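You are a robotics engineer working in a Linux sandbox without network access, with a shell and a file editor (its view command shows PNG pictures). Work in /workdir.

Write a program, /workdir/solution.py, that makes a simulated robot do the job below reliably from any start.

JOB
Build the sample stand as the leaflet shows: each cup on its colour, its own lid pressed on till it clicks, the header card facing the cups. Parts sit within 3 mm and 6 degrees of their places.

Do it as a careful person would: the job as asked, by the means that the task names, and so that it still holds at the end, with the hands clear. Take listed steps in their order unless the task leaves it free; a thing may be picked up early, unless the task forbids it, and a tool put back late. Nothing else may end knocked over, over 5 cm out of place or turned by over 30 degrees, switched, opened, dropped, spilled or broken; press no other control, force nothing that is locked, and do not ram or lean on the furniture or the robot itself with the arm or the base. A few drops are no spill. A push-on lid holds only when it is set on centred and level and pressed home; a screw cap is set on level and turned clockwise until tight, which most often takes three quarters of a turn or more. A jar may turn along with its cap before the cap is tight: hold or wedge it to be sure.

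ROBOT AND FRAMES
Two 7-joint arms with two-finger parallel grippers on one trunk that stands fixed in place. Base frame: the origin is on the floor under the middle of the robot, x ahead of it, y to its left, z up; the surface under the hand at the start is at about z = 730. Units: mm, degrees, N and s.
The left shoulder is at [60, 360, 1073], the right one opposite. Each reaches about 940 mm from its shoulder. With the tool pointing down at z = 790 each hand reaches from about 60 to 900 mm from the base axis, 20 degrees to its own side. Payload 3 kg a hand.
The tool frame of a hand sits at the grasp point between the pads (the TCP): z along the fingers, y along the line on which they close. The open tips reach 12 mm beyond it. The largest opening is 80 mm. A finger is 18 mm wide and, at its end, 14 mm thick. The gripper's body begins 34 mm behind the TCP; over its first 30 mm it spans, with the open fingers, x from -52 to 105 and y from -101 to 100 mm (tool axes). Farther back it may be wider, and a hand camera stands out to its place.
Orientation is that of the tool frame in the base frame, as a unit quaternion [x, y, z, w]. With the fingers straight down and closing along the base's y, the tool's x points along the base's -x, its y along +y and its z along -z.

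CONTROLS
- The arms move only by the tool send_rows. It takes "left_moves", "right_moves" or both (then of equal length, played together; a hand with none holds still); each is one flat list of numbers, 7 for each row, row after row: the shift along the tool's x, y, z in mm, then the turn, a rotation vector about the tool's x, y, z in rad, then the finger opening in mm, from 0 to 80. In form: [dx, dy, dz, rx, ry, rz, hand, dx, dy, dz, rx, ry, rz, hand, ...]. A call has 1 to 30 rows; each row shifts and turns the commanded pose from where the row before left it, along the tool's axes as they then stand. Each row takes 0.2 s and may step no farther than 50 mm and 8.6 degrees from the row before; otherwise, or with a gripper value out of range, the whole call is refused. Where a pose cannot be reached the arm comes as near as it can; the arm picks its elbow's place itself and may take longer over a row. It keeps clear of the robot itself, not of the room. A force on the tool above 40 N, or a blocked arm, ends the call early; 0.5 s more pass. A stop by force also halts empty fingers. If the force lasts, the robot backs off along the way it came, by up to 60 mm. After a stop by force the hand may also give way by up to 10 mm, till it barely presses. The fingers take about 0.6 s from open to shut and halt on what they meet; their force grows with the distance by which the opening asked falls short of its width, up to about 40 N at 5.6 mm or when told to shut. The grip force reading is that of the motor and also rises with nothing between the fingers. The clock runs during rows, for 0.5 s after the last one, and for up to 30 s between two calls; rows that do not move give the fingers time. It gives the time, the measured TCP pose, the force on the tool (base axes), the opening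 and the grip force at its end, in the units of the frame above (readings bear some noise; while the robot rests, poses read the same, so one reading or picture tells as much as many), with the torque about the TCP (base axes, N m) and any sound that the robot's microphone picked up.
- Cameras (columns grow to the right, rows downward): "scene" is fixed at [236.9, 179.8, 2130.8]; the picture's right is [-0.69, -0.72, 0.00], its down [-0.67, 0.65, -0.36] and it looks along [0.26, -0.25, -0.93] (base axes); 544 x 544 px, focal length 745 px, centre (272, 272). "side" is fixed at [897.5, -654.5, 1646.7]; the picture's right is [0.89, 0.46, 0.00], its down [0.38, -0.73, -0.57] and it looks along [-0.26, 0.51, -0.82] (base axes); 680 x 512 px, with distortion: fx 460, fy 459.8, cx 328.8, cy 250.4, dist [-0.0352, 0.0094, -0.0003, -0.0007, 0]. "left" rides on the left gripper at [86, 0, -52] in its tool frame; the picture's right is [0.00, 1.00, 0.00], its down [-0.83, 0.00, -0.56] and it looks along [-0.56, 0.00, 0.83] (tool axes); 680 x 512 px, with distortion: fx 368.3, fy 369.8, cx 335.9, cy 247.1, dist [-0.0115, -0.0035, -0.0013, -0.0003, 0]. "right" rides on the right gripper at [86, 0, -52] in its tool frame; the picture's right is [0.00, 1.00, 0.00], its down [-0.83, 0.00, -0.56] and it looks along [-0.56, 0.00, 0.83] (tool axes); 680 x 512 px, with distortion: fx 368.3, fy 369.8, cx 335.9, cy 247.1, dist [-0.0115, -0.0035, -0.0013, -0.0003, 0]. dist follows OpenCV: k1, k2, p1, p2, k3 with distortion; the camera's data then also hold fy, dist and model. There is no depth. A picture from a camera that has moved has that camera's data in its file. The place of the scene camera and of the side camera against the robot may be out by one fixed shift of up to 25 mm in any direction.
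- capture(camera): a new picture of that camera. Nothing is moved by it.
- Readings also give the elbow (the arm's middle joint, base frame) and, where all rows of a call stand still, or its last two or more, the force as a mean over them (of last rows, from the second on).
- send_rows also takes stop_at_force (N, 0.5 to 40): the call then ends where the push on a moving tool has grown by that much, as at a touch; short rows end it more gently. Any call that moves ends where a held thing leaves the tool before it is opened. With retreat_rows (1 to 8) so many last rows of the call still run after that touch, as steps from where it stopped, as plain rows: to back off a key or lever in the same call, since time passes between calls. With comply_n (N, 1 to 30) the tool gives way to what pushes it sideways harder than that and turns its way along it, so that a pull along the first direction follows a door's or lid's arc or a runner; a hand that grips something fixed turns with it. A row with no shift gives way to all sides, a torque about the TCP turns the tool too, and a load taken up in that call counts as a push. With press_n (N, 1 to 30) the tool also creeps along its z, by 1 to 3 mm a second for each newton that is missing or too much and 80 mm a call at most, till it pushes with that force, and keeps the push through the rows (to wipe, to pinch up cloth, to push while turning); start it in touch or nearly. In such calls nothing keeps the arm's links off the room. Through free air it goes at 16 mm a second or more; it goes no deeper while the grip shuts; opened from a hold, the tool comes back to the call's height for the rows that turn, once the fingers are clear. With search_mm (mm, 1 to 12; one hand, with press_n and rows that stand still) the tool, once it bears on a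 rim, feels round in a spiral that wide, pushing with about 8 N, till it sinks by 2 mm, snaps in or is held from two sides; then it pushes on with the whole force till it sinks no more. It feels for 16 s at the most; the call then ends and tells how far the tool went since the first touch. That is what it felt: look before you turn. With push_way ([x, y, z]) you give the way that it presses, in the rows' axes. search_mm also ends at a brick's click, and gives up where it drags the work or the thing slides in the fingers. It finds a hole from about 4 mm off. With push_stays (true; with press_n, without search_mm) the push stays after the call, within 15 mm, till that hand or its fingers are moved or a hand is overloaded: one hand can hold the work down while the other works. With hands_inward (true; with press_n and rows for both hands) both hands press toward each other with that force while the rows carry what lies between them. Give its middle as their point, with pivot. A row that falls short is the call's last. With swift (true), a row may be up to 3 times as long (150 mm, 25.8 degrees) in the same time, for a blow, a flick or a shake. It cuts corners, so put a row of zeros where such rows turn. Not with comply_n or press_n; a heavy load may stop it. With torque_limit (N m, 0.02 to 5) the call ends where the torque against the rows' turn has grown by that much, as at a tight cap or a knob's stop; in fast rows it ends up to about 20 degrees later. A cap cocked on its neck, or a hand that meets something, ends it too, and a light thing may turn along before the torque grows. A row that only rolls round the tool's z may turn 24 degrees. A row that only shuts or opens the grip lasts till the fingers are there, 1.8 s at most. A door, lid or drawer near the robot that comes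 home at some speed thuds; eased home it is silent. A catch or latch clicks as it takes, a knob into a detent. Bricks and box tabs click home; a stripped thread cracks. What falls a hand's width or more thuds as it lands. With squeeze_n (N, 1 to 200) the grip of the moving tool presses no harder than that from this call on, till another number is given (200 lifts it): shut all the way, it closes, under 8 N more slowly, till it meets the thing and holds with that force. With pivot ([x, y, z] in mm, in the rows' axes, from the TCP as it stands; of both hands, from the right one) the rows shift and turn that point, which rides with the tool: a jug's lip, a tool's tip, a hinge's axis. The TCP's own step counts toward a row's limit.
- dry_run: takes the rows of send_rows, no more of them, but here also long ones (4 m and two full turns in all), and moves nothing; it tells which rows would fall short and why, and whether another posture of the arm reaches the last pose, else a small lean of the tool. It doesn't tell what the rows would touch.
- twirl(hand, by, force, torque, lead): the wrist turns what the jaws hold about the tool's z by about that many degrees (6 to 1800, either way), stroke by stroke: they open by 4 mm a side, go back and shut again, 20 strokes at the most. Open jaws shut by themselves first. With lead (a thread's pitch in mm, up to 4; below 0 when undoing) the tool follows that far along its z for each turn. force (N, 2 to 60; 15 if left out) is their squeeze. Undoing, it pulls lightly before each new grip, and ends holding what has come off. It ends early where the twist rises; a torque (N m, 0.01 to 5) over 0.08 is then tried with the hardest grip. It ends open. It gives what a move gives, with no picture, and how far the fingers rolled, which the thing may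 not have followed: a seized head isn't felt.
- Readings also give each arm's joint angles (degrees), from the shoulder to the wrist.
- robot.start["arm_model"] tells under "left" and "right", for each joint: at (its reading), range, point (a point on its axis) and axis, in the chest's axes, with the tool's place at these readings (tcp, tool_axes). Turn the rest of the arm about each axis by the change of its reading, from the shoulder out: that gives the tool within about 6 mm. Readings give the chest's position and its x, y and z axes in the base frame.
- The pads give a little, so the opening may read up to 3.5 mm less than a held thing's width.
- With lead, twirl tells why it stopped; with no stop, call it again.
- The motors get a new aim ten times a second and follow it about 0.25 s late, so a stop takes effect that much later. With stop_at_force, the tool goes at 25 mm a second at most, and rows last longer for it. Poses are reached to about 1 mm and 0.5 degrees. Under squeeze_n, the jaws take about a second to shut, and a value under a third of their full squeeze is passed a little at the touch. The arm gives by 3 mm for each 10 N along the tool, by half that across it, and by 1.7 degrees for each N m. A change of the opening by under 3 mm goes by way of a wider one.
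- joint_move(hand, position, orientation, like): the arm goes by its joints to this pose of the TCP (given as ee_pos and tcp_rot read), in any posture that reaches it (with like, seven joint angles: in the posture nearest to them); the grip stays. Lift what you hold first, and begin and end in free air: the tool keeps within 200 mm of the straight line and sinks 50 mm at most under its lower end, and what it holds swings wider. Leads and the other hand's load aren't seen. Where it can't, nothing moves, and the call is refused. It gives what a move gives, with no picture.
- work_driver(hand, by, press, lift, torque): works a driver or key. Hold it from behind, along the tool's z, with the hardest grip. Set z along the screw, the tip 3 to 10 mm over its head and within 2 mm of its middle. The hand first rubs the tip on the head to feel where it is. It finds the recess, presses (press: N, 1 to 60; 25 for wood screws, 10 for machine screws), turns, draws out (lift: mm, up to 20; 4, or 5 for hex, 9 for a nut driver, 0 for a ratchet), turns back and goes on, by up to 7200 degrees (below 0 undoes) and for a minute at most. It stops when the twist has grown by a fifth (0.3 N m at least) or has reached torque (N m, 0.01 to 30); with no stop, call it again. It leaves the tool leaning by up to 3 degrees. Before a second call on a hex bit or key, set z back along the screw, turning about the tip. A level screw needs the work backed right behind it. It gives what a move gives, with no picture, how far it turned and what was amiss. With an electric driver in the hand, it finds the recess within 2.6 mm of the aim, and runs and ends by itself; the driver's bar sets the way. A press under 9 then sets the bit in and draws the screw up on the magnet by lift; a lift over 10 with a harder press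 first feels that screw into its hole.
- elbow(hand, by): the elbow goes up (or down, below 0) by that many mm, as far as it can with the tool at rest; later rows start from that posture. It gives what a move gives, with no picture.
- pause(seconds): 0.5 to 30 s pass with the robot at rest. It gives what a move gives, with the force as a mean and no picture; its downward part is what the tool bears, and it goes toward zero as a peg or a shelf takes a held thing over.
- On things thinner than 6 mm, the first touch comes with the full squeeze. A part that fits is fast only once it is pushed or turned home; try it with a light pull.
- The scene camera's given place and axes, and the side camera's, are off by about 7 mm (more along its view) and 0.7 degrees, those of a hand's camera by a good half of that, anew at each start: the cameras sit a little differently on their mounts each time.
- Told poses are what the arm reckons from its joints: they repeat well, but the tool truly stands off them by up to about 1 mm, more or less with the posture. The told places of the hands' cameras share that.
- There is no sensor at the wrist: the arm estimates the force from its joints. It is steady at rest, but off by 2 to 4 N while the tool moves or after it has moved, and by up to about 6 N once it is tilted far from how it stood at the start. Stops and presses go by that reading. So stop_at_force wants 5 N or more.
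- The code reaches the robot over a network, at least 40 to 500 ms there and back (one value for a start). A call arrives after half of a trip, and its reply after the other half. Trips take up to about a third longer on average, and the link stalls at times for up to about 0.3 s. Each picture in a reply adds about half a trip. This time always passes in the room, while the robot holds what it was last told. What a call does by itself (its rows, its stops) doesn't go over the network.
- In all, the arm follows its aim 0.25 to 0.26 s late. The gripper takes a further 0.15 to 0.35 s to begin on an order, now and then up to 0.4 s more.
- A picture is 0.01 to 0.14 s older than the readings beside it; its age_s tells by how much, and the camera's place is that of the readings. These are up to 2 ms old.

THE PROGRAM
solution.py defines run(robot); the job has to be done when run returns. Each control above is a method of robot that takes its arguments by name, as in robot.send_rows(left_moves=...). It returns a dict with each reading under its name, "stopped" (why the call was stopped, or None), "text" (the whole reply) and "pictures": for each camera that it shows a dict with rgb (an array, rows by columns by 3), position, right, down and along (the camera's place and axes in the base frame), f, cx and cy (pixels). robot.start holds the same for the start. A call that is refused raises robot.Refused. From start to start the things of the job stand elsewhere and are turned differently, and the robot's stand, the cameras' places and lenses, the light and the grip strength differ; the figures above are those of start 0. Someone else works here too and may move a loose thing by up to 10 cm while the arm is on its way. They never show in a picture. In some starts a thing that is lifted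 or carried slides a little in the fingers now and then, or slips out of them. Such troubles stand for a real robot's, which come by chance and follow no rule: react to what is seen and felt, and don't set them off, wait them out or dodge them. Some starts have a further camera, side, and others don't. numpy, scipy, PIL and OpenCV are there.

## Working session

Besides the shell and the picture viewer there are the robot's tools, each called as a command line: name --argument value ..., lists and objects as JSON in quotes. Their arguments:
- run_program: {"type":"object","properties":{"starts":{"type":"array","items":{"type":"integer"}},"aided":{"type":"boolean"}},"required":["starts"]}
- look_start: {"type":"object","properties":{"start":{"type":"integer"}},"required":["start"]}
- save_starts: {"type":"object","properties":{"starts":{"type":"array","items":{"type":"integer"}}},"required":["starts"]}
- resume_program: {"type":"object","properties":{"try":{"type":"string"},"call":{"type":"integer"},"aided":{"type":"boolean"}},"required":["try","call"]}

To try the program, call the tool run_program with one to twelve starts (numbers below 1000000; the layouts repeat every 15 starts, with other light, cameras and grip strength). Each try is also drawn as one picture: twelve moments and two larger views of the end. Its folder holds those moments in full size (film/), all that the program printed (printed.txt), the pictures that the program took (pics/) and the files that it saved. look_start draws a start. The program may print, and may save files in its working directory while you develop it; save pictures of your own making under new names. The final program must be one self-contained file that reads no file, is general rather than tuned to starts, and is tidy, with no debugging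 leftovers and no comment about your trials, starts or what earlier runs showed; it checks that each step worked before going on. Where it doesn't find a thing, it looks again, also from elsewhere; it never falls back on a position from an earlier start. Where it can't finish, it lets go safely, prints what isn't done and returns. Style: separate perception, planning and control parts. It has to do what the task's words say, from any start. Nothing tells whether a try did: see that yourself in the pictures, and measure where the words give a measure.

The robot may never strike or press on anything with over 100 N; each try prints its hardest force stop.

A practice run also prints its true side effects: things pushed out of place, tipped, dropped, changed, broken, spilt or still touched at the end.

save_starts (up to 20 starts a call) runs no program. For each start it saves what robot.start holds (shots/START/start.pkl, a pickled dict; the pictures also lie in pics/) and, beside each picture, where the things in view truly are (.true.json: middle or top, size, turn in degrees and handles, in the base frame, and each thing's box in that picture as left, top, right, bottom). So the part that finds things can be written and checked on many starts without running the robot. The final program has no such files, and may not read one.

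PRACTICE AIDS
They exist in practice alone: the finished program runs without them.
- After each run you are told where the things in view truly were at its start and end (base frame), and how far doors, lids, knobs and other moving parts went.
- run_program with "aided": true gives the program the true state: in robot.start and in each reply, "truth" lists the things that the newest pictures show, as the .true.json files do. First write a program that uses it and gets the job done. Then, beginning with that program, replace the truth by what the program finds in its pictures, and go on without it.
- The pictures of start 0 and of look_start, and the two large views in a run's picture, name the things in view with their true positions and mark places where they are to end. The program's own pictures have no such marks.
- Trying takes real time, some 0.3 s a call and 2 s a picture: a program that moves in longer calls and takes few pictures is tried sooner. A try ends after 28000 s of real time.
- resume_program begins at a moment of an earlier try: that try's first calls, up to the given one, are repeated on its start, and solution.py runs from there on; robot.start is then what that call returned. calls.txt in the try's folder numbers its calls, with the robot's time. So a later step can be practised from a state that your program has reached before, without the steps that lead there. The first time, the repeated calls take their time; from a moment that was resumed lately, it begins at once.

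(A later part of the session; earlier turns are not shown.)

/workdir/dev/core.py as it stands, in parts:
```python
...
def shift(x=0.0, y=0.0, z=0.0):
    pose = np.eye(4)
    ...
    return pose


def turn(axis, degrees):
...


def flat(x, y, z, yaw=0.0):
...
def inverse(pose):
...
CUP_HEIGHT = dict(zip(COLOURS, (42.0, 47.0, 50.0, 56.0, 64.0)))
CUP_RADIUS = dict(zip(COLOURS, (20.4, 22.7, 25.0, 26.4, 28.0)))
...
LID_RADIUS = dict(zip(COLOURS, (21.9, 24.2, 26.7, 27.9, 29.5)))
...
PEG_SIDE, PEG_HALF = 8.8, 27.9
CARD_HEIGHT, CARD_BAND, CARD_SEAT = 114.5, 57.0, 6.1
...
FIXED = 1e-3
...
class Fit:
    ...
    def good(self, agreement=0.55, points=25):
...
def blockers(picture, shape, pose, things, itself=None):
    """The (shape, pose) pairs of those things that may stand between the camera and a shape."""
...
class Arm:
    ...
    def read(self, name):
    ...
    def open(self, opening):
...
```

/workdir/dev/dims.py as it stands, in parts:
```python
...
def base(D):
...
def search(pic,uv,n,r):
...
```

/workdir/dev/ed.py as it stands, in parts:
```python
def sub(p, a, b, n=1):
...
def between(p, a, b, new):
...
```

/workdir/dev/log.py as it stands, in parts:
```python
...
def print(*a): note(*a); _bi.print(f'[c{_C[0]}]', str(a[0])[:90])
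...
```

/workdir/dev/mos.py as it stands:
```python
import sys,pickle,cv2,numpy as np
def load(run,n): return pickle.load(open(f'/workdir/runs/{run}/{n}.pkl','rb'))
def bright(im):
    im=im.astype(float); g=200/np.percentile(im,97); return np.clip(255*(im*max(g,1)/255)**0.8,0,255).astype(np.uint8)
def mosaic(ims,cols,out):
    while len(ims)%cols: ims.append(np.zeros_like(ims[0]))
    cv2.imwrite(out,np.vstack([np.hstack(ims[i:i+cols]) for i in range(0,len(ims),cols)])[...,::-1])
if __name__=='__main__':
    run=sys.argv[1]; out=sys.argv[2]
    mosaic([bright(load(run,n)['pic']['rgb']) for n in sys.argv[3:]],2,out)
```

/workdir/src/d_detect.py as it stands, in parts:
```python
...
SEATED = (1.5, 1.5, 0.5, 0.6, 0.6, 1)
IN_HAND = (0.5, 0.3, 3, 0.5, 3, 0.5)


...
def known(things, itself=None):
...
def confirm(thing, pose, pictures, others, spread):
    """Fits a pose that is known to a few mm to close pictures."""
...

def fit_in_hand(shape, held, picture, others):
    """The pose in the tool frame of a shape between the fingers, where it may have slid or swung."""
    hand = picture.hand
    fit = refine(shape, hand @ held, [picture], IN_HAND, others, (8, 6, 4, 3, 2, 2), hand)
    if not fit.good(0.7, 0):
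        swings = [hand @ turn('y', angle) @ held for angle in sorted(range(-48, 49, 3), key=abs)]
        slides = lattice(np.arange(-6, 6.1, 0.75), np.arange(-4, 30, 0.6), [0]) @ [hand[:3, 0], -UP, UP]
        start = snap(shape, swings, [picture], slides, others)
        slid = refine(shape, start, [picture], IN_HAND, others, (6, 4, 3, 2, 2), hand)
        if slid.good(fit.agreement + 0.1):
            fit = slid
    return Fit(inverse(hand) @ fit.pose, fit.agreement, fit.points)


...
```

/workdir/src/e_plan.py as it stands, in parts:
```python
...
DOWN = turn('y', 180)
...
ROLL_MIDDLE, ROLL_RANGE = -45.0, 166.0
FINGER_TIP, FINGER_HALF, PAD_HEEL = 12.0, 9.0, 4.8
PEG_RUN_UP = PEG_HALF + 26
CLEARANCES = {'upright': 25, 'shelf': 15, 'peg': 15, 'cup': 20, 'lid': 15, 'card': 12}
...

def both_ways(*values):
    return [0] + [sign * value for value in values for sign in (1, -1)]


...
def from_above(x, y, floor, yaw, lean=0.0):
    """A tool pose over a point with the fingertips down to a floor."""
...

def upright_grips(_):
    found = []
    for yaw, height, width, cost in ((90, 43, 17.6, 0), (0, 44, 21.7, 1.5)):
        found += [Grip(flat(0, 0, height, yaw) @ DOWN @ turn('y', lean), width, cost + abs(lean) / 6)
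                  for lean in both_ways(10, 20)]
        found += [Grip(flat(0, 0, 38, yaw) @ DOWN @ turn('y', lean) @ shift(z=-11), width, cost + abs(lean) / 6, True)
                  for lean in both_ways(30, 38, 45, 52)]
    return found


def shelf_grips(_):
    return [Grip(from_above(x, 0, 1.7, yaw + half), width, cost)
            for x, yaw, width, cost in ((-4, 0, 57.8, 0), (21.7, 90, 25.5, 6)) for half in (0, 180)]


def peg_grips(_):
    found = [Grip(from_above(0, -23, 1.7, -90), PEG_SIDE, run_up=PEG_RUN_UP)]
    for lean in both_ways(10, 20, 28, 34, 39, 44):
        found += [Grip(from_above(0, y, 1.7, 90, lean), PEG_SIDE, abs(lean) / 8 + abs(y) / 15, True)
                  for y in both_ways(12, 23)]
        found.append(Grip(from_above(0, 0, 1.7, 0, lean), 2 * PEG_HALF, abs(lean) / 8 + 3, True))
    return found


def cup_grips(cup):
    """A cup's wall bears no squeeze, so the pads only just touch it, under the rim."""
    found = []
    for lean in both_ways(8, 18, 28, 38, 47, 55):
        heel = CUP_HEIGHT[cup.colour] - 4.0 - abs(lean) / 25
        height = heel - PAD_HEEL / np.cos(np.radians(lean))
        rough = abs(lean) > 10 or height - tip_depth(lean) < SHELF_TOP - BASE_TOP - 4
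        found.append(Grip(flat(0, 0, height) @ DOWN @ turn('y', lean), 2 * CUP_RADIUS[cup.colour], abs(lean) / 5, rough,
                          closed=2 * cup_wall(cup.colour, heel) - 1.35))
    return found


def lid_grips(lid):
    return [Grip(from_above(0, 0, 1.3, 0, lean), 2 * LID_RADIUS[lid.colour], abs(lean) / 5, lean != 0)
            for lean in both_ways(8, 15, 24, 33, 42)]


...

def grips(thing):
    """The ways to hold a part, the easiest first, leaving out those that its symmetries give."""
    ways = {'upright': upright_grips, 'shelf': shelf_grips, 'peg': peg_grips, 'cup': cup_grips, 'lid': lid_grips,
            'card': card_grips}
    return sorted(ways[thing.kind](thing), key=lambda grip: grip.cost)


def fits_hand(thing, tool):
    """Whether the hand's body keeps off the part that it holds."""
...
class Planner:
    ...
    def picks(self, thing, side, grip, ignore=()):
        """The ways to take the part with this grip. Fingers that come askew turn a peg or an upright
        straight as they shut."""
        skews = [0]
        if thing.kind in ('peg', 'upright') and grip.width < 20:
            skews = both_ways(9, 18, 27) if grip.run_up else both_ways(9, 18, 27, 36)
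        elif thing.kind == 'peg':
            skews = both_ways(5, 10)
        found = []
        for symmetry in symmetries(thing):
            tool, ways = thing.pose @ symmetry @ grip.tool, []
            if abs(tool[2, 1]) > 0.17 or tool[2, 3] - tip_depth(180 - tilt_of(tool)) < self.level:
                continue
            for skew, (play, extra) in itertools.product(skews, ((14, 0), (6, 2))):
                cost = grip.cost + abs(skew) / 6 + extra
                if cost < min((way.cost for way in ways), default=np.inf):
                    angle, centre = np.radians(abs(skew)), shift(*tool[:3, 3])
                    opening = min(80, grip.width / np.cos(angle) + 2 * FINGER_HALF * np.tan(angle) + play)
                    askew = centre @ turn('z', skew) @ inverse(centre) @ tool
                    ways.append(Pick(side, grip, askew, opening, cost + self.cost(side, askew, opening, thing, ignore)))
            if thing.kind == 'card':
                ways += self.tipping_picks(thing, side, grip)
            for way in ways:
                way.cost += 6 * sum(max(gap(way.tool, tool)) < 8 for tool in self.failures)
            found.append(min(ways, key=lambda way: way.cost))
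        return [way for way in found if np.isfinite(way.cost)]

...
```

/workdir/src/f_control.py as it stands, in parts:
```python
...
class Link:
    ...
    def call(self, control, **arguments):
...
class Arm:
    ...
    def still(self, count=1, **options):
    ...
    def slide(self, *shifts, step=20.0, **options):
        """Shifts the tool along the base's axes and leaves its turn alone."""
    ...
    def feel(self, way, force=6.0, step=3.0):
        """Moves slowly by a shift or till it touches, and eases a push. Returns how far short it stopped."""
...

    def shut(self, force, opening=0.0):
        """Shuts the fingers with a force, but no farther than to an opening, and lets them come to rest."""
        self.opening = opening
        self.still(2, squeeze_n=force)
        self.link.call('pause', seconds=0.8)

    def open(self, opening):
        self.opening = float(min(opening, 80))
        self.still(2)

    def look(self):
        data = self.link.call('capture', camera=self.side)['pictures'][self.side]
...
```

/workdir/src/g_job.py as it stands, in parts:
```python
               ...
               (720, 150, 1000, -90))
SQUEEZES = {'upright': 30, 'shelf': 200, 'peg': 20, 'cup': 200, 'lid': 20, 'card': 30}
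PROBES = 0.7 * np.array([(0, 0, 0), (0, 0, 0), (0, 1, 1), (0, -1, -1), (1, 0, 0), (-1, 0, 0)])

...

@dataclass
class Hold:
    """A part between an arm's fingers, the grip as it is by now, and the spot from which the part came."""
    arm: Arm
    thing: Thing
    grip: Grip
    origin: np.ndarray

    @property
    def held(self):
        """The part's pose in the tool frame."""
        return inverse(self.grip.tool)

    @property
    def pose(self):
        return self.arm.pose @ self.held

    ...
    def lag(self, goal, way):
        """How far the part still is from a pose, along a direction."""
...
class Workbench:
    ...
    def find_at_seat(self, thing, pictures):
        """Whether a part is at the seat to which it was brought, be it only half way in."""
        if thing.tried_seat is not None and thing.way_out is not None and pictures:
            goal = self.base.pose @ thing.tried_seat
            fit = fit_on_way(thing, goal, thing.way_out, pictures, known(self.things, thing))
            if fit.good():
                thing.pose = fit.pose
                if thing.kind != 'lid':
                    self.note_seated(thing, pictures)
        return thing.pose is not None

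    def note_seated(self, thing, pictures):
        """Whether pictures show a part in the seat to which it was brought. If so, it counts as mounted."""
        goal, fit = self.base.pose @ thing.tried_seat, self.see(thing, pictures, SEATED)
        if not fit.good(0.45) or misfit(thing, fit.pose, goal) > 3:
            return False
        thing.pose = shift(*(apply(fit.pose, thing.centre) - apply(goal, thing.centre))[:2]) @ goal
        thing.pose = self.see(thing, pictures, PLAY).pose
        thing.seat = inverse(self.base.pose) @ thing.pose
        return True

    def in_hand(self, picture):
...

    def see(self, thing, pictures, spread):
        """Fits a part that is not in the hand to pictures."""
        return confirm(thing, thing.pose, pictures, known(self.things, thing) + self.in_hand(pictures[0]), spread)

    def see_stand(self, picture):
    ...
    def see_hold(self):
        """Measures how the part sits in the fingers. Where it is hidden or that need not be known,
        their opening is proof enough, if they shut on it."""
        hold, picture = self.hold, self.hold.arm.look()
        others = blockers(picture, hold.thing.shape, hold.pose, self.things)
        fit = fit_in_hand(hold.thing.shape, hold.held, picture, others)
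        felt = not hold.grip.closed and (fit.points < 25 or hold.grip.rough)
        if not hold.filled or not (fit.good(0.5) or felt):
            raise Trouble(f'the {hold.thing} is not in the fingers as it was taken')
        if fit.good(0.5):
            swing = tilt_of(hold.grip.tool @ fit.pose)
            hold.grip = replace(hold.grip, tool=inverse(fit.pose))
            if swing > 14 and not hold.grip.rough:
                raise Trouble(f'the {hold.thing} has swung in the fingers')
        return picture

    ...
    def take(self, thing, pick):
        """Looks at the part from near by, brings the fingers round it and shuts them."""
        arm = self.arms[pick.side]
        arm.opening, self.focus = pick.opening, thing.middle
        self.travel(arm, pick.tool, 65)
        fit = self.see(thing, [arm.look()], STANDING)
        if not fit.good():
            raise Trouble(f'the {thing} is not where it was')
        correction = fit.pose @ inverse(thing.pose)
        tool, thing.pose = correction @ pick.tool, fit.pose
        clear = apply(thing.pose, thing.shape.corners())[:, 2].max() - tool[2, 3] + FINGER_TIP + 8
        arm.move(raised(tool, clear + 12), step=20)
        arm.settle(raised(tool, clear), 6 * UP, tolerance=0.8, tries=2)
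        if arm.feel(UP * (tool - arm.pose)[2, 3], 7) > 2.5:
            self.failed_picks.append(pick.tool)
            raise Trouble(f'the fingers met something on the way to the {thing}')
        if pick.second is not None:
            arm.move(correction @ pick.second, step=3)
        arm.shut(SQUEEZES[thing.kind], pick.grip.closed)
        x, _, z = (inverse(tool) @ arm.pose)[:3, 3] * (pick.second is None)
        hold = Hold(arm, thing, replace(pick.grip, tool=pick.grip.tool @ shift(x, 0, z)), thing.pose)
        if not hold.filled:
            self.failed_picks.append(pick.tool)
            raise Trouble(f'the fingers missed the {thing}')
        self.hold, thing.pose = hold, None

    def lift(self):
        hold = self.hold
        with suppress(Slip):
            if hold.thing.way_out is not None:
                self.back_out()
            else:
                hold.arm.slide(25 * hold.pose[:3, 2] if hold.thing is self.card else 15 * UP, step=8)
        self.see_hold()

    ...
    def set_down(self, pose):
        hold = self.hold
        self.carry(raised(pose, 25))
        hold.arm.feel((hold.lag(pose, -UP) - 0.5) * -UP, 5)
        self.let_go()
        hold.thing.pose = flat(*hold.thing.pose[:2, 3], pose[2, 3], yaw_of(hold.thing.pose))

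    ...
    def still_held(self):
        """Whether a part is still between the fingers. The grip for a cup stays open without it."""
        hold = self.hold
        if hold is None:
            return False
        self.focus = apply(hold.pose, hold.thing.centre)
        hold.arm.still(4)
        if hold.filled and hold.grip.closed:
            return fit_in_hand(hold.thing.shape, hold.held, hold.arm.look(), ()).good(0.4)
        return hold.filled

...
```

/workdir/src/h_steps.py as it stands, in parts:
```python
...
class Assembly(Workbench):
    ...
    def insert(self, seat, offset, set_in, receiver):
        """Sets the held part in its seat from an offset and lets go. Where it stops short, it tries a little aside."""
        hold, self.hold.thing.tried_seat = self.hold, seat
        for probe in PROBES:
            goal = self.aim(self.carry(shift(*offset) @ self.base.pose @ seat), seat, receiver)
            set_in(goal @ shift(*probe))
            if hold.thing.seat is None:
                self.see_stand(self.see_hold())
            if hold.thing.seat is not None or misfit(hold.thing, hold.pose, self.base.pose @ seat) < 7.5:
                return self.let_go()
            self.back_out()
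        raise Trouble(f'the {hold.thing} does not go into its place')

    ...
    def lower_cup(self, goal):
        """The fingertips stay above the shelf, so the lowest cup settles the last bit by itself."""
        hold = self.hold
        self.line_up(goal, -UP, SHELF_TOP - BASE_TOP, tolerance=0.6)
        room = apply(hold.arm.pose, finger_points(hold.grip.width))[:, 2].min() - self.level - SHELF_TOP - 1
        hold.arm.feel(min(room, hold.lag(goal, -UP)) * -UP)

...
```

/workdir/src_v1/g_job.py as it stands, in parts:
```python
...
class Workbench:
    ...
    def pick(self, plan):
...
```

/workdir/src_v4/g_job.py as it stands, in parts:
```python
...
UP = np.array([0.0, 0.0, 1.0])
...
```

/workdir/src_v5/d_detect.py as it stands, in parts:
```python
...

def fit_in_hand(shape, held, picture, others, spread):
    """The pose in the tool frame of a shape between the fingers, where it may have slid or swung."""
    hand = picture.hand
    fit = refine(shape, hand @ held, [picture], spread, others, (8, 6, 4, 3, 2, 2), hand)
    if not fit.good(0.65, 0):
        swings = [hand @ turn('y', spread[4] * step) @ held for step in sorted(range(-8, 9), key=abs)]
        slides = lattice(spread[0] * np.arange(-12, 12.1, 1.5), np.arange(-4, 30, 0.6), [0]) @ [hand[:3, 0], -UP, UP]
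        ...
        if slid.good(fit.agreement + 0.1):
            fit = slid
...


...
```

```bash
cd /workdir; ls runs | tail -30; cat runs/041_start*/log.txt | grep RESULT | cut -c1-150 | head -70; git -C /workdir status 2>/dev/null | head -3; ls dev
```

```text
032_start12
032_start13
032_start17
032_start18
032_start19
032_start21
032_start22
032_start24
032_start25
032_start26
032_start29
032_start38
033_start13
034_start13
035_start13
035_start26
036_start13
037_start13
037_start26
038_start18
038_start25
039_start13
040_start17
040_start24
040_start25
040_start26
041_start17
041_start24
042_start13
042_start18
[c9 p0 16s] RESULT B red from [ -0.2   0.7 -10.1] w -0.1 f 0.0  held [ 33.2 -56.9  -1.4] 0 after [ 33.5 -56.1  -1. ] 0 STUCK
[c12 p1 20s] RESULT    remedy wide [ 33.5 -56.1  -1. ] 0 80.0
[c15 p1 24s] RESULT    remedy reshut [ 33.5 -56.1  -1. ] 0 64.0
[c17 p1 26s] RESULT    remedy lift [ 33.4 -55.7  13.6] 0 64.0
[c20 p1 30s] RESULT    remedy snap [ 33.3 -56.   14.5] 0 80.0
[c31 p1 47s] RESULT B green from [ 1.4  0.9 -8.9] w 0.4 f 0.2  held [ 1.9 -0.1 -7.8] 0 after [ 2.   0.1 -6.9] 0 
[c39 p1 58s] RESULT B green from [ 0.2 -0.7 -8.6] w 0.4 f 0.0  held [ 0.1  0.4 -7. ] 0 after [-0.4  0.2 -6.6] 0 
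[c47 p1 70s] RESULT B green from [ 0.5 -0.4 -8.8] w 0.4 f 0.1  held [ 1.3  0.4 -7.7] 0 after [ 0.5  0.3 -6.7] 0 
[c55 p1 83s] RESULT B green from [-0.3 -0.4 -8.3] w 0.4 f 0.2  held [-0.4 -0.2 -8. ] 0 after [ 0.4 -8.6 -8.5] 0 STUCK
[c58 p2 86s] RESULT    remedy wide [  0.7 -19.2  -8.4] 0 80.0
[c61 p2 90s] RESULT    remedy reshut [ 0.4 -8.6 -8.5] 0 59.0
[c63 p2 92s] RESULT    remedy lift [  0.8 -11.8   4.7] 10 59.0
[c66 p2 96s] RESULT    remedy snap [  0.5 -16.7   7.8] 0 80.0
[c77 p2 110s] RESULT B yellow from [ 1.  1. -9.] w 0.6 f 0.3  held [ 0.7 -0.4 -8.6] 0 after [ 0.3 -0.1 -8.3] 0 
[c85 p2 119s] RESULT B yellow from [ 0.8 -0.8 -9.1] w 0.6 f 0.1  held [ 0.9 -0.  -8.5] 0 after [ 1.7 -1.2 -7.5] 0 
[c93 p2 127s] RESULT B yellow from [-0.5  0.  -8.3] w 0.4 f 0.0  held [-0.8 -0.2 -7.8] 0 after [-0.9 -8.6 -7. ] 2 STUCK
[c96 p3 131s] RESULT    remedy wide [ -0.9 -20.7  -7. ] 2 80.0
[c99 p3 134s] RESULT    remedy reshut [ 1.3 -2.7 -7. ] 0 54.9
[c101 p3 136s] RESULT    remedy lift [ 1.  -2.9  7.7] 0 54.9
[c104 p3 139s] RESULT    remedy snap [ 0.3 -0.7  8.2] 0 79.8
[c115 p3 153s] RESULT B blue from [ 0.1  1.1 -8.8] w 0.7 f 0.1  held [ 0.5  0.4 -8.1] 0 after [ 0.3  0.4 -7.4] 0 
[c123 p3 162s] RESULT B blue from [-0.7  1.4 -8.8] w 0.7 f 0.1  held [-0.6 -0.5 -7.4] 0 after [-1.2 -0.7 -6.5] 0 
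[c131 p3 171s] RESULT B blue from [ 0.7 -0.2 -9. ] w 0.7 f 0.0  held [ 0.7  0.7 -8. ] 0 after [ 0.4 -0.8 -7. ] 0 
[c139 p3 182s] RESULT B blue from [ -1.2   0.3 -10.3] w 0.7 f 0.0  held [-1.3  0.3 -7.4] 0 after [-1.  -1.  -7.5] 0 
[c147 p3 194s] RESULT A blue from [ 0.4  0.2 -9.3] w 1.5 f 1.0  held [ 0.3 -0.5 -9.2] 0 after [-0.  -0.4 -8.3] 0 
[c155 p3 205s] RESULT A blue from [ 1.2 -1.4 -9.7] w 1.2 f 0.2  held [ 1.3  0.5 -8.4] 0 after [ 1.7 -2.  -7.7] 0 
[c163 p3 219s] RESULT A blue from [ 0.1  1.1 -8.5] w 1.1 f 1.0  held [ 0.1 -0.2 -9.3] 0 after [ 0.   0.  -9.2] 0 
[c171 p3 233s] RESULT A blue from [ 0.3  0.2 -9.5] w 1.2 f 1.3  held [ 0.2 -0.1 -9.1] 0 after [-0.1  0.  -8.6] 0 
[c179 p3 245s] RESULT A blue from [ 0.   0.7 -8.6] w 1.4 f 0.1  held [ 0.3  0.7 -7.6] 0 after [ 0.7 -0.  -7.2] 0 
[c187 p3 256s] RESULT A blue from [-1.5  0.4 -8.4] w 1.4 f 0.0  held [-1.8 -0.1 -7.9] 0 after [-1.8 -3.6 -6.8] 0 
[c195 p3 267s] RESULT A blue from [-0.4 -0.9 -9.5] w 1.4 f 0.1  held [-0.7 -0.5 -8.4] 0 after [-0.9 -0.6 -7.8] 0 
[c203 p3 280s] RESULT A blue from [ 1.7  0.9 -8.5] w 1.4 f 0.1  held [ 1.3  0.2 -8. ] 0 after [ 2.  -0.8 -7.8] 0 
[c214 p3 297s] RESULT B black from [  0.4  -0.9 -10.2] w -0.1 f 0.1  held [ 0.2 -0.7 -8.1] 0 after [-0.3 -7.8 -7.8] 0 STUCK
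[c217 p4 302s] RESULT    remedy wide [  0.2 -13.5  -7.9] 0 80.0
[c220 p4 306s] RESULT    remedy reshut [-0.9 -8.5 -7.8] 0 70.1
[c222 p4 309s] RESULT    remedy lift [ -1.8 -12.9   3.4] 11 70.1
[c225 p4 315s] RESULT    remedy snap [ -1.5 -16.    4.7] 7 80.0
[c9 p0 16s] RESULT B red from [ 1.9 -0.3 -9.1] w -0.2 f 0.1  held [ 1.5 -0.7 -7.9] 0 after [ 1.  -8.6 -7.2] 2 STUCK
[c12 p1 19s] RESULT    remedy wide [  1.5 -14.1  -7.1] 0 80.0
[c15 p1 23s] RESULT    remedy reshut [ 1.   0.5 -7. ] 0 64.0
[c17 p1 25s] RESULT    remedy lift [0.7 0.3 7.2] 0 64.0
[c20 p1 29s] RESULT    remedy snap [0.7 0.6 8. ] 0 80.0
[c31 p1 45s] RESULT B green from [-1.2 -0.3 -8.6] w 0.3 f 0.1  held [-1.3  0.2 -8.6] 0 after [-1.3 -0.2 -8. ] 0 
[c39 p1 56s] RESULT B green from [ 0.1  0.4 -8.8] w 0.3 f 0.1  held [-0.6 -0.  -8. ] 0 after [-0.7 -8.9 -8.7] 0 STUCK
[c42 p2 59s] RESULT    remedy wide [ -1.3 -18.7  -8.6] 0 80.0
[c45 p2 64s] RESULT    remedy reshut [-2.9 -8.7 -8.7] 0 59.0
[c47 p2 66s] RESULT    remedy lift [ -3.5 -12.1   4.2] 11 59.0
[c50 p2 69s] RESULT    remedy snap [ -4.  -16.6   7.3] 0 80.0
[c61 p2 84s] RESULT B yellow from [-0.4  0.5 -8.4] w 0.5 f 0.7  held [-0.8 -0.2 -8.4] 0 after [-0.7  0.6 -8.8] 0 
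[c69 p2 94s] RESULT B yellow from [-0.9  1.6 -8.8] w 0.3 f 1.0  held [-0.5  0.1 -8.6] 0 after [-0.6 -2.  -7.9] 0 
[c77 p2 102s] RESULT B yellow from [ 0.3  0.7 -8.9] w 0.3 f 0.0  held [ 0.3  0.6 -8.9] 0 after [ 0.3  0.5 -8.7] 0 
[c85 p2 110s] RESULT B yellow from [-0.1  0.3 -8.4] w 0.1 f 0.6  held [ 1.1 -0.2 -9.5] 0 after [ 0.5 -7.5 -7.7] 1 STUCK
[c88 p3 113s] RESULT    remedy wide [  0.8 -10.3  -7.7] 0 79.6
[c91 p3 117s] RESULT    remedy reshut [ 0.3  3.1 -7.7] 0 54.9
[c93 p3 118s] RESULT    remedy lift [0.2 2.9 6.5] 0 54.9
[c96 p3 121s] RESULT    remedy snap [ 0.9 -1.3  7. ] 0 79.8
[c107 p3 132s] RESULT B blue from [ 0.2  0.4 -9.5] w -0.1 f 0.0  held [-0.6 -0.5 -8.2] 0 after [-0.4  0.1 -7.7] 0 
[c115 p3 140s] RESULT B blue from [ 0.2  0.8 -8.7] w -0.1 f 0.1  held [-0.2 -0.3 -8.2] 0 after [ 0.7 -7.7 -8.3] 0 STUCK
[c118 p4 143s] RESULT    remedy wide [-0.2 -8.1 -8.3] 0 79.8
[c121 p4 147s] RESULT    remedy reshut [-1.2 -8.4 -8.3] 0 66.8
[c123 p4 148s] RESULT    remedy lift [ -2.1 -12.7   3.9] 10 66.8
[c126 p4 152s] RESULT    remedy snap [ -2.8 -15.8   6.5] 4 79.8
[c137 p4 163s] RESULT B black from [-1.   0.3 -9. ] w 0.1 f 0.0  held [-0.8  3.5 -5.2] 6 after [-0.4 11.  -6. ] 4 STUCK
[c140 p5 167s] RESULT    remedy wide [-0.6 13.8 -6. ] 2 79.8
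[c143 p5 170s] RESULT    remedy reshut [-0.2  0.4 -4.8] 0 70.1
[c145 p5 172s] RESULT    remedy lift [-0.6  0.8  9.4] 0 70.1
[c148 p5 175s] RESULT    remedy snap [-0.   0.4 10.1] 0 80.0
S0.pkl
S1.pkl
S10.pkl
S11.pkl
S14.pkl
S2.pkl
S3.pkl
S4.pkl
S6.pkl
S7.pkl
U11.pkl
U4.pkl
U6.pkl
U7.pkl
X8.pkl
a.png
b.png
b.py
blob.py
build.sh
c.png
colstat.py
core.py
crops.py
ctx.sh
d.png
data.py
dimfit.py
dims.py
e1.py
e2.py
ed.py
ik.py
lib0.py
log.py
m0.png
m1.png
mos.py
o1.txt
o2.txt
ov
rect.py
skip.py
st.py
t1.py
t10.py
t11.py
t12.py
t13.py
t14.py
t15.py
t16.py
t17.py
t2.py
t20.py
t21.py
t22.py
t23.py
t24.py
t25.py
t26.py
t27.py
t28.py
t29.py
t3.py
t30.py
t31.py
t4.py
t40.py
t41.py
t5.py
t6.py
t6s.py
t7.py
t8.py
t9.py
tr.py
view.py
x1.py
x2.py
x2b.py
x3.py
x4.py
x5.py
x6.py
x7.py
x8.py
```

```bash
cd /workdir; for f in runs/0[2-4]*_start*/log.txt; do python3 - "$f" <<'EOF'
import sys,re
L=open(sys.argv[1]).read().split('\n')
for i,l in enumerate(L):
    if 'TAKE peg' in l or 'TAKE upright' in l:
        m=re.search(r'TAKE (\w+) (\w+) cost ([\d.]+).*lean (-?\d+) roll (-?\d+) w ([\d.]+) (\d+) (rough)?',l)
        if not m: continue
        res='?'
        for k in L[i+1:i+25]:
            if 'TAKE' in k: break
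            if 'shut' in k and 'Trouble' not in k and re.search(r'shut [\d.]+',k): res='shut '+re.search(r'shut ([\d.]+)',k).group(1); break
            if 'Trouble' in k: res=k.split('Trouble')[1][:40]; break
        print(sys.argv[1][5:-8], m.group(1), m.group(2), 'lean',m.group(4),'w',m.group(6),'open',m.group(7), m.group(8) or '', res)
EOF
done > /tmp/takes.txt; grep peg /tmp/takes.txt | awk '{k=$7" open "$9" lean "$5" "($10=="rough"?"rough":""); r=$NF; if ($(NF-1)=="shut") r=(r>5?"ok":"MISS"); else r="other"; c[k" "r]++} END{for(k in c) print k, c[k]}' | sort -k1,1n -k3,3n
```

```text
8.8 open 23 lean 0  MISS 1
8.8 open 23 lean 0  ok 59
8.8 open 23 lean 0  other 3
8.8 open 23 lean 0 rough ok 1
8.8 open 23 lean 10 rough ok 2
8.8 open 23 lean 10 rough other 1
8.8 open 23 lean 20 rough ok 1
8.8 open 26 lean 0  ok 4
8.8 open 26 lean 0  other 1
8.8 open 26 lean 20 rough ok 1
8.8 open 29 lean 0  MISS 1
8.8 open 29 lean 0  ok 10
8.8 open 29 lean 44 rough ok 3
8.8 open 33 lean 0  MISS 3
8.8 open 33 lean 0  ok 5
8.8 open 38 lean 0  MISS 1
8.8 open 38 lean 28 rough ok 2
55.8 open 70 lean 0 rough ok 1
55.8 open 70 lean 10 rough ok 1
55.8 open 72 lean 0 rough ok 2
55.8 open 72 lean 39 rough ok 3
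55.8 open 74 lean 20 rough ok 1
```

```bash
cd /workdir; grep -n -i -B2 -A12 "squeez" src_v5/f_control.py src_v5/g_job.py | grep -v "^--" | cut -d- -f3- | head -90; grep -n -A8 "'cup'" src_v5/e_plan.py | head -50; cat dev/t40.py
```

```text
        """Shuts the fingers with a force, but no farther than to an opening. A light grip needs time to settle."""
        self.opening = opening
src_v5/f_control.py:163:        self.still(2 if force > 8 else 1, squeeze_n=force)
        for _ in range(0 if force > 8 else 6):
            before = self.width
            self.link.call('pause', seconds=1.0)
            if abs(before - self.width) < 0.4:
                break

    def open(self, opening):
        self.opening = float(min(opening, 80))
        self.still(2)

    def look(self):
        data = self.link.call('capture', camera=self.side)['pictures'][self.side]
SECOND_LOOK = ((420, 300, 960, -165), (560, 420, 960, -165), (720, 300, 1000, 0), (520, 250, 960, 45),
               (720, 150, 1000, -90))
src_v5/g_job.py:13:SQUEEZES = {'upright': 30, 'shelf': 200, 'peg': 20, 'cup': 1, 'lid': 20, 'card': 30}
CUP_DENT = 5.0
PROBES = 0.7 * np.array([(0, 0, 0), (0, 0, 0), (0, 1, 1), (0, -1, -1), (1, 0, 0), (-1, 0, 0)])


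def mirrored(side, x, y, z, yaw):
    """A pose of the left hand, pointing down, or its mirror image for the right one."""
    return flat(x, SIDES[side] * y, z, SIDES[side] * yaw) @ DOWN


def misfit(thing, pose, goal):
    """How far any point of a part is from where it would be at the goal."""
    if not thing.shape.period:
    def shape(self):
        if self.soft:
src_v5/g_job.py:55:            return Squeezed(self.thing.shape, min(1.0, (self.arm.width + 0.3) / self.grip.width))
        return self.thing.shape

    @property
    def filled(self):
        """Whether the fingers stand as far apart as the part asks."""
        return 0.75 * self.grip.width - 1.5 < self.arm.width < self.grip.width + 2

    def tool_for(self, pose):
        return pose @ self.grip.tool

    def lag(self, goal, way):
        """How far the part still is from a pose, along a direction."""
        if pick.second is not None:
            arm.move(correction @ pick.second, step=3)

        x, _, z = (inverse(tool) @ arm.pose)[:3, 3] * (pick.second is None)
        hold = Hold(arm, thing, replace(pick.grip, tool=pick.grip.tool @ shift(x, 0, z)), thing.pose)
        if not hold.filled:
            self.failed_picks.append(pick.tool)
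            raise Trouble(f'the fingers missed the {thing}')
        self.hold, thing.pose = hold, None

    def lift(self):
        hold = self.hold
        with suppress(Slip):
            if hold.thing.way_out is not None:
                self.back_out()
13:CLEARANCES = {'upright': 25, 'shelf': 15, 'peg': 15, 'cup': 20, 'lid': 15, 'card': 12}
14-ARM_CLEARANCE = 50.0
15-
16-
17-def shoulder(side):
18-    return np.array([60.0, 360.0 * SIDES[side], 1073.0])
19-
20-
21-def wrist(side, tool):
--
228:    if thing.kind == 'cup':
229-        height = max(SHELF_TOP - BASE_TOP + FINGER_TIP + 2.5, CUP_HEIGHT[thing.colour] - 4)
230-        return [Grip(flat(0, 0, height + abs(lean) / 8) @ DOWN @ turn('y', lean), 2 * CUP_RADIUS[thing.colour],
231-                     abs(lean) / 5, abs(lean) > 10) for lean in both_ways(8, 18)]
232-    if thing.kind == 'lid':
233-        return [Grip(from_above(0, 0, 1.3, 0, lean), 2 * LID_RADIUS[thing.colour], abs(lean) / 5, lean != 0)
234-                for lean in both_ways(8, 15, 24)]
235-    found = [Grip(flat(x, 0, CARD_HEIGHT - depth, yaw) @ DOWN @ turn('y', lean), 5.0, cost + abs(x) / 30 + abs(lean) / 8)
236-             for depth, cost in ((21, 0), (10, 4)) for x in both_ways(44, 65)
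from st import *
import sys, re
seen=set()
for r in sorted(glob.glob('/workdir/runs/0[23]*_start*'))[::-1]:
    n=int(r.split('start')[1])%15
    st=sorted(glob.glob(r+'/state_*.pkl'),key=lambda f:int(re.findall(r'(\d+)\.pkl',f)[0]))
    if n in seen or not st: continue
    b=bench(st[0].split('runs/')[1]); 
    if any(t.seat is not None for t in b.things): continue
    seen.add(n); out=[]
    for t,x in zip(b.uprights,span(MORTISE_X)): t.seat=flat(x,ROW_Y,MORTISE_FLOOR)
    for t,x in zip(b.pegs,span(MORTISE_X)): t.seat=flat(x,ROW_Y,MORTISE_FLOOR+CROSS_HOLE_Z-4.4)
    b.shelf.seat=flat(0,ROW_Y,MORTISE_FLOOR+SHOULDER); b.move_stand(b.base.pose)
    for c in b.cups:
        seat=flat(DOT_X[c.colour],ROW_Y,BASE_TOP); t0=time.time()
        targets=[(b.base.pose@seat@y,0) for y in symmetries(c)]
        plans=b.planner.plans(c,targets,[b.shelf])
        if plans: p=plans[0]; out.append(f'{c.colour[:3]} {p.pick.side[0]} {p.cost:.1f} lean{180-tilt_of(p.pick.grip.tool):.0f}')
        else:
            plans=b.planner.relays(c,targets,[b.shelf]); out.append(f'{c.colour[:3]} RELAY '+(f'{plans[0].cost:.1f} lean{180-tilt_of(plans[0].pick.grip.tool):.0f}' if plans else 'NONE')+f' {time.time()-t0:.0f}s')
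        c.seat=seat; b.move_stand(b.base.pose)
    print(n,' | '.join(out),flush=True)
for c in b.cups: print(c, [(round(180-tilt_of(g.tool)),round(CUP_HEIGHT[c.colour]-g.tool[2,3],1),round(g.width-g.closed,1),g.rough) for g in grips(c)[::2]])
```

```bash
cd /workdir/dev; cat ed.py; python3 - <<'EOF'
from ed import *
between('src/e_plan.py', '@dataclass\nclass Grip:', 'def both_ways', '''@dataclass
class Grip:
    """The tool's pose in a part's frame, the part's width there, and the squeeze. A rough grip serves only to bring
    the part nearer. With a run-up, the part goes into its place along its y from so far away. The fingers stop at
    the closed opening, and the part sinks between them by the sag as it is lifted."""
    tool: np.ndarray
    width: float
    squeeze: float
    cost: float = 0.0
    rough: bool = False
    run_up: float = 0.0
    closed: float = 0.0
    sag: float = 0.0


''')
between('src/e_plan.py', 'def upright_grips', 'def grips(thing)', '''def upright_grips(_):
    found = []
    for yaw, height, width, cost in ((90, 43, 17.6, 0), (0, 44, 21.7, 1.5)):
        found += [Grip(flat(0, 0, height, yaw) @ DOWN @ turn('y', lean), width, 30, cost + abs(lean) / 6)
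                  for lean in both_ways(10, 20)]
        found += [Grip(flat(0, 0, 38, yaw) @ DOWN @ turn('y', lean) @ shift(z=-11), width, 30, cost + abs(lean) / 6, True)
                  for lean in both_ways(30, 38, 45, 52)]
    return found


def shelf_grips(_):
    return [Grip(from_above(x, 0, 1.7, yaw + half), width, FULL_SQUEEZE, cost)
            for x, yaw, width, cost in ((-4, 0, 57.8, 0), (21.7, 90, 25.5, 6)) for half in (0, 180)]


def peg_grips(_):
    found = [Grip(from_above(0, -23, 1.7, -90), PEG_SIDE, 20, run_up=PEG_RUN_UP)]
    for lean in both_ways(10, 20, 28, 34, 39, 44):
        found += [Grip(from_above(0, y, 1.7, 90, lean), PEG_SIDE, 20, abs(lean) / 8 + abs(y) / 15, True)
                  for y in both_ways(12, 23)]
        found.append(Grip(from_above(0, 0, 1.7, 0, lean), 2 * PEG_HALF, 20, abs(lean) / 8 + 3, True))
    return found


def cup_grips(cup):
    """A cup's wall bears no squeeze, so the fingers stop just short of it, and the cup hangs in them.
    Fingers that lean can only pinch its rim, very lightly."""
    height, width = CUP_HEIGHT[cup.colour], 2 * CUP_RADIUS[cup.colour]
    pinches = [Grip(flat(0, 0, height - 4 + abs(lean) / 8) @ DOWN @ turn('y', lean), width, 1, 2 + abs(lean) / 5, True)
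               for lean in both_ways(9, 18, 28, 38, 47, 55)]
    return [Grip(flat(0, 0, height - 14) @ DOWN, width, FULL_SQUEEZE, closed=width - 3.6, sag=4.5), *pinches]


def lid_grips(lid):
    return [Grip(from_above(0, 0, 1.3, 0, lean), 2 * LID_RADIUS[lid.colour], 20, abs(lean) / 5, lean != 0)
            for lean in both_ways(8, 15, 24, 33, 42)]


def card_grips(card):
    found = [Grip(flat(x, 0, CARD_HEIGHT - depth, yaw) @ DOWN @ turn('y', lean), 5.0, 30,
                  cost + abs(x) / 30 + abs(lean) / 8)
             for depth, cost in ((21, 0), (10, 4)) for x in both_ways(44, 65)
             for yaw in (0, 180) for lean in both_ways(15, 30)]
    return [grip for grip in found if fits_hand(card, grip.tool)]


''')
sub('src/e_plan.py', "FINGER_TIP, FINGER_HALF, PAD_HEEL = 12.0, 9.0, 4.8\n", "FINGER_TIP, FINGER_HALF, FULL_SQUEEZE = 12.0, 9.0, 200\n")
sub('src/e_plan.py', "skews = both_ways(9, 18, 27) if grip.run_up else both_ways(9, 18, 27, 36)", "skews = both_ways(9, 16) if grip.run_up else both_ways(9, 18, 27, 36)")
between('src/f_control.py', '    def shut(self', '    def open(self', '''    def shut(self, force, opening=0.0):
        """Shuts the fingers with a force, but no farther than to an opening, and lets them come to rest."""
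        self.opening = opening
        self.still(2 if force > 8 else 1, squeeze_n=force)
        for _ in range(6):
            before = self.width
            self.link.call('pause', seconds=0.8)
            if abs(before - self.width) < 0.4:
                break

''')
sub('src/d_detect.py', "IN_HAND = (0.5, 0.3, 3, 0.5, 3, 0.5)\n", "PINCHED = (0.5, 0.3, 3, 0.5, 3, 0.5)\nHANGING = (1, 0.6, 3, 1.5, 3, FIXED)\n")
sub('src/d_detect.py', "def fit_in_hand(shape, held, picture, others):", "def fit_in_hand(shape, held, picture, others, spread):")
sub('src/d_detect.py', "[picture], IN_HAND,", "[picture], spread,", 0)
sub('src/g_job.py', "SQUEEZES = {'upright': 30, 'shelf': 200, 'peg': 20, 'cup': 200, 'lid': 20, 'card': 30}\n", "")
sub('src/g_job.py', '''    def tool_for(self, pose):''', '''    def fit(self, picture, others=()):
        return fit_in_hand(self.thing.shape, self.held, picture, others, HANGING if self.grip.sag else PINCHED)

    def tool_for(self, pose):''')
sub('src/g_job.py', '''        others = blockers(picture, hold.thing.shape, hold.pose, self.things)
        fit = fit_in_hand(hold.thing.shape, hold.held, picture, others)
''', '''        fit = hold.fit(picture, blockers(picture, hold.thing.shape, hold.pose, self.things))
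''')
sub('src/g_job.py', "return fit_in_hand(hold.thing.shape, hold.held, hold.arm.look(), ()).good(0.4)", "return hold.fit(hold.arm.look()).good(0.4)")
sub('src/g_job.py', '''        arm.shut(SQUEEZES[thing.kind], pick.grip.closed)
        x, _, z = (inverse(tool) @ arm.pose)[:3, 3] * (pick.second is None)
        hold = Hold(arm, thing, replace(pick.grip, tool=pick.grip.tool @ shift(x, 0, z)), thing.pose)
''', '''        grip = pick.grip
        arm.shut(grip.squeeze, grip.closed)
        x, _, z = (inverse(tool) @ arm.pose)[:3, 3] * (pick.second is None)
        hold = Hold(arm, thing, replace(grip, tool=grip.tool @ shift(x, 0, z - grip.sag)), thing.pose)
''')
sub('src/g_job.py', "hold.arm.slide(25 * hold.pose[:3, 2] if hold.thing is self.card else 15 * UP, step=8)", "hold.arm.slide(25 * hold.pose[:3, 2] if hold.thing is self.card else (15 + hold.grip.sag) * UP, step=8)")
sub('src/g_job.py', "hold.arm.feel((hold.lag(pose, -UP) - 0.5) * -UP, 5)", "hold.arm.feel((hold.lag(pose, -UP) - 0.5 + hold.grip.sag / 2) * -UP, 5)")
sub('src/h_steps.py', "hold.arm.feel(min(room, hold.lag(goal, -UP)) * -UP)", "hold.arm.feel(min(room, hold.lag(goal, -UP) + hold.grip.sag / 2) * -UP)")
sub('src/h_steps.py', "self.base.pose @ seat) < 7.5:", "self.base.pose @ seat) < 7.5 + hold.grip.sag / 2:")
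sub('src/g_job.py', '''        goal, fit = self.base.pose @ thing.tried_seat, self.see(thing, pictures, SEATED)
        if not fit.good(0.45) or misfit''', '''        goal = self.base.pose @ thing.tried_seat
        fit = self.see(thing, pictures, SEATED, goal)
        if not fit.good(0.45) or misfit''')
sub('src/g_job.py', '''    def see(self, thing, pictures, spread):
        """Fits a part that is not in the hand to pictures."""
        return confirm(thing, thing.pose, pictures, known(self.things, thing) + self.in_hand(pictures[0]), spread)
''', '''    def see(self, thing, pictures, spread, *further):
        """Fits a part that is not in the hand to pictures, starting from its last pose or from further ones."""
        others = known(self.things, thing) + self.in_hand(pictures[0])
        return max((confirm(thing, pose, pictures, others, spread) for pose in (thing.pose, *further)),
                   key=lambda fit: fit.agreement)
''')
EOF
cd ..; dev/build.sh; cd dev; cat st.py view.py t23.py; timeout 550 python3 t40.py
```

```text
def sub(p, a, b, n=1):
    p='/workdir/'+p; s=open(p).read(); assert a in s, (p, a); open(p,'w').write(s.replace(a,b) if n==0 else s.replace(a,b,n))
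def between(p, a, b, new):
    p='/workdir/'+p; s=open(p).read(); i=s.index(a); j=s.index(b,i) if b else len(s); open(p,'w').write(s[:i]+new+s[j:])
from data import *
import time
_src=open('/workdir/dev/log.py').read(); import pickle as _pk
exec(_src[_src.index('def load_state'):_src.index('_oldplay =')])
class R: start={s+'_joint angles':[0]*7 for s in SIDES}
def bench(path):
    b=Assembly(R()); load_state(b,open('/workdir/runs/'+path,'rb').read()); return b
from data import *
import sys
def loadpic(run,n):
    d=pickle.load(open(f'/workdir/runs/{run}/p{n}.pkl','rb'))
    cam=Camera(); cam.correction=d['corr']; cam.table_tint=d['tint']
    T=d['told']; data=dict(position=T[:3,3],right=T[:3,0],down=T[:3,1],along=T[:3,2],f=d['focal'][0],fy=d['focal'][1],cx=d['centre'][0]+.4,cy=d['centre'][1]+.4,dist=d['dist'],rgb=cv2.imdecode(d['rgb'],1))
    p=Picture(data,cam,d['tool'],d['opening']); p.side=d['side']; return p
def shape_of(k,c): return globals()[k+'_shape'](*([c] if c else []))
def fits(run,n,p):
    out=[]
    for f in sorted(glob.glob(f'/workdir/runs/{run}/f{n}_*.pkl')):
        d=pickle.load(open(f,'rb')); out.append((Group([(base_shape(),np.eye(4))]+[(shape_of(k,c),q) for k,c,q in d['members']]) if d['kind']=='stand' else shape_of(d['kind'],d['colour']),p.hand@d['pose'] if '_hand_' in f else d['pose']))
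    return out
def show(run,n,scale=1):
    p=loadpic(run,n); F=fits(run,n,p)
    im=overlay(p,[(s,q,[o for o in F if o[0] is not s]) for s,q in F],2)
    im=cv2.resize(im,None,fx=scale/2,fy=scale/2,interpolation=cv2.INTER_AREA); cv2.putText(im,str(n),(5,22),0,.7,(255,255,0),2); return im
if __name__=='__main__':
    ns=sys.argv[2:]; mosaic([show(sys.argv[1],int(n),1.5 if len(ns)==1 else 1 if len(ns)<5 else .7) for n in ns],1 if len(ns)==1 else 2 if len(ns)<5 else 3,'/tmp/v.png')
# crops around a world point in a range of pictures: t23.py RUN from to x y z [size]
from view import *
import sys
run,a,b=sys.argv[1],int(sys.argv[2]),int(sys.argv[3]); pt=np.array(list(map(float,sys.argv[4:7]))); size=int(sys.argv[7]) if len(sys.argv)>7 else 60
ims=[]
for n in range(a,b+1):
    p=loadpic(run,n); u,ok=p.project(pt)
    if not ok: continue
    im=cv2.copyMakeBorder(bright(p.rgb),size,size,size,size,0); c=u.astype(int)
    im=cv2.resize(im[c[1]:c[1]+2*size,c[0]:c[0]+2*size],(240,240),interpolation=cv2.INTER_CUBIC); cv2.putText(im,f'{n} {p.side[0]}',(3,16),0,.55,(255,255,0),2); ims.append(im)
mosaic(ims[:15],5,'/tmp/v.png')
8 yel l 0.0 lean0 | gre l 0.0 lean0 | red RELAY 4.2 lean9 1s | blu l 0.2 lean0 | bla l 0.6 lean0
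14 yel l 0.2 lean0 | gre l 0.2 lean0 | red l 0.1 lean0 | blu l 0.4 lean0 | bla l 0.7 lean0
11 yel l 1.6 lean0 | gre l 0.0 lean0 | red l 0.0 lean0 | blu l 0.0 lean0 | bla l 0.0 lean0
10 yel l 0.5 lean0 | gre l 0.2 lean0 | red l 0.0 lean0 | blu l 1.8 lean0 | bla l 0.0 lean0
9 yel l 0.1 lean0 | gre l 0.0 lean0 | red l 0.4 lean0 | blu l 0.0 lean0 | bla l 0.3 lean0
7 yel l 1.7 lean0 | gre l 0.3 lean0 | red l 0.0 lean0 | blu l 0.0 lean0 | bla l 0.0 lean0
6 yel l 0.1 lean0 | gre l 0.0 lean0 | red l 0.2 lean0 | blu l 0.5 lean0 | bla l 0.8 lean0
4 yel l 1.1 lean0 | gre l 0.1 lean0 | red l 0.1 lean0 | blu l 0.4 lean0 | bla l 0.8 lean0
3 yel RELAY 5.9 lean9 1s | gre l 0.3 lean0 | red l 1.0 lean0 | blu l 0.0 lean0 | bla l 0.0 lean0
2 yel l 0.0 lean0 | gre l 0.0 lean0 | red l 0.0 lean0 | blu l 0.0 lean0 | bla l 3.0 lean0
13 yel l 0.1 lean0 | gre r 0.0 lean0 | red l 0.5 lean0 | blu l 0.8 lean0 | bla l 4.1 lean0
12 yel l 0.8 lean0 | gre l 0.5 lean0 | red l 0.1 lean0 | blu l 0.1 lean0 | bla l 0.0 lean0
5 yel l 1.2 lean0 | gre l 0.0 lean0 | red l 3.3 lean0 | blu l 0.2 lean0 | bla l 0.6 lean0
1 yel l 0.1 lean0 | gre l 0.0 lean0 | red l 2.7 lean0 | blu l 0.0 lean0 | bla l 0.3 lean0
0 yel l 0.1 lean0 | gre r 0.0 lean0 | red l 0.6 lean0 | blu r 0.6 lean0 | bla r 0.6 lean0
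yellow cup [(0, np.float64(14.0), 3.6, False), (9, np.float64(2.9), 40.8, True), (18, np.float64(1.8), 40.8, True), (28, np.float64(0.5), 40.8, True), (38, np.float64(-0.8), 40.8, True), (47, np.float64(-1.9), 40.8, True), (55, np.float64(-2.9), 40.8, True)]
green cup [(0, np.float64(14.0), 3.6, False), (9, np.float64(2.9), 45.4, True), (18, np.float64(1.8), 45.4, True), (28, np.float64(0.5), 45.4, True), (38, np.float64(-0.8), 45.4, True), (47, np.float64(-1.9), 45.4, True), (55, np.float64(-2.9), 45.4, True)]
red cup [(0, np.float64(14.0), 3.6, False), (9, np.float64(2.9), 50.0, True), (18, np.float64(1.8), 50.0, True), (28, np.float64(0.5), 50.0, True), (38, np.float64(-0.8), 50.0, True), (47, np.float64(-1.9), 50.0, True), (55, np.float64(-2.9), 50.0, True)]
blue cup [(0, np.float64(14.0), 3.6, False), (9, np.float64(2.9), 52.8, True), (18, np.float64(1.8), 52.8, True), (28, np.float64(0.5), 52.8, True), (38, np.float64(-0.8), 52.8, True), (47, np.float64(-1.9), 52.8, True), (55, np.float64(-2.9), 52.8, True)]
black cup [(0, np.float64(14.0), 3.6, False), (9, np.float64(2.9), 56.0, True), (18, np.float64(1.8), 56.0, True), (28, np.float64(0.5), 56.0, True), (38, np.float64(-0.8), 56.0, True), (47, np.float64(-1.9), 56.0, True), (55, np.float64(-2.9), 56.0, True)]
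```

```bash
cd /workdir/dev; cat data.py | head -60; python3 t23.py 040_start24 146 173 671 140 752 70; cp /tmp/v.png /tmp/v1.png; python3 t23.py 032_start24 69 99 606 192 788 70; cp /tmp/v.png /tmp/v2.png
```

```text
from core import *
import pickle,glob,os
from tr import truth
from mos import load,bright,mosaic
np.set_printoptions(precision=2,suppress=True,linewidth=200)
STARTS=[0,1,2,3,4,6,7,10,11,14]
def survey(s):
    cams={h:Camera() for h in('left','right')}; pics=[]
    for h in('right','left'):
        for i in range(7):
            d=load(f'006_start{s}',f'{h}{i}'); L=d['last']
            tool=shift(*L[h+'_ee_pos']); tool[:3,:3]=Rotation.from_quat(L[h+'_tcp_rot']).as_matrix()
            p=Picture(d['pic'],cams[h],tool,L[h+'_width']); p.name=f'{h}{i}'; pics.append(p)
    return cams,pics
def true_things(s):
    out=[]
    for t in truth(s%15):
        w=t['name'].split(); kind={'base':'base','shelf':'shelf','upright':'upright','peg':'peg','card':'card','cup':'cup','lid':'lid'}[w[-1]]
        out.append((kind,w[0] if kind in('cup','lid') else None,flat(*t['centre'][:2],730+(6.1 if kind=='card' else 0),t['yaw'])))
    return out
def overlay(p,items,scale=2):
    im=cv2.resize(bright(p.rgb),None,fx=scale,fy=scale,interpolation=cv2.INTER_CUBIC)
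    for shape,pose,*oth in items:
        o=Outline(p,shape,pose,oth[0] if oth else ())
        if len(o)<1: continue
        m=o.match(pose,2)
        for u,h in zip(o.place(pose)[1],m.hit): cv2.circle(im,tuple(((u+.5)*scale*4-2).astype(int)),4,(0,255,255) if h else (255,0,0),-1,cv2.LINE_AA,2)
    return im
def kit():
    return [Thing('base',base_shape()),Thing('shelf',shelf_shape()),Thing('card',card_shape())]+[Thing('cup',cup_shape(c),c) for c in COLOURS]+[Thing('upright',upright_shape()) for _ in 'ab']+[Thing('lid',lid_shape(c),c) for c in COLOURS]+[Thing('peg',peg_shape()) for _ in 'ab']
def solved(s):
    cams,pics=survey(s); S=pickle.load(open(f'/workdir/dev/S{s}.pkl','rb')); things=kit()
    for h,c in cams.items(): c.correction=S['cams'][h]; learn_table_tint(c,[p for p in pics if p.camera is c],730)
    for t,p in zip(things,S['poses']): t.pose=p
    return cams,pics,things,S['level']
def crop(p,shape,pose,others=(),size=60,scale=3,spots=True):
    im=overlay(p,[(shape,pose,others)],scale)
    if spots:
      for tint,sp,w in shape.patches:
        sp=sp[~shape.hides(sp,apply(inverse(pose),p.eye),-.4)]; u,_=p.project(apply(pose,sp)); ok=(lookup(p.tints,u)&BIT[tint]>0)==w
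        for q,o in zip(u,ok): cv2.drawMarker(im,tuple(((q+.5)*scale).astype(int)),(0,255,0) if o else (255,0,255),cv2.MARKER_CROSS,6)
    c=(p.project(apply(pose,shape.corners().mean(0)))[0]*scale).astype(int); n=size*scale
    im=cv2.copyMakeBorder(im,n,n,n,n,0); c=np.clip(c,0,np.array(im.shape[1::-1])-2*n); return im[c[1]:c[1]+2*n,c[0]:c[0]+2*n].copy()
```

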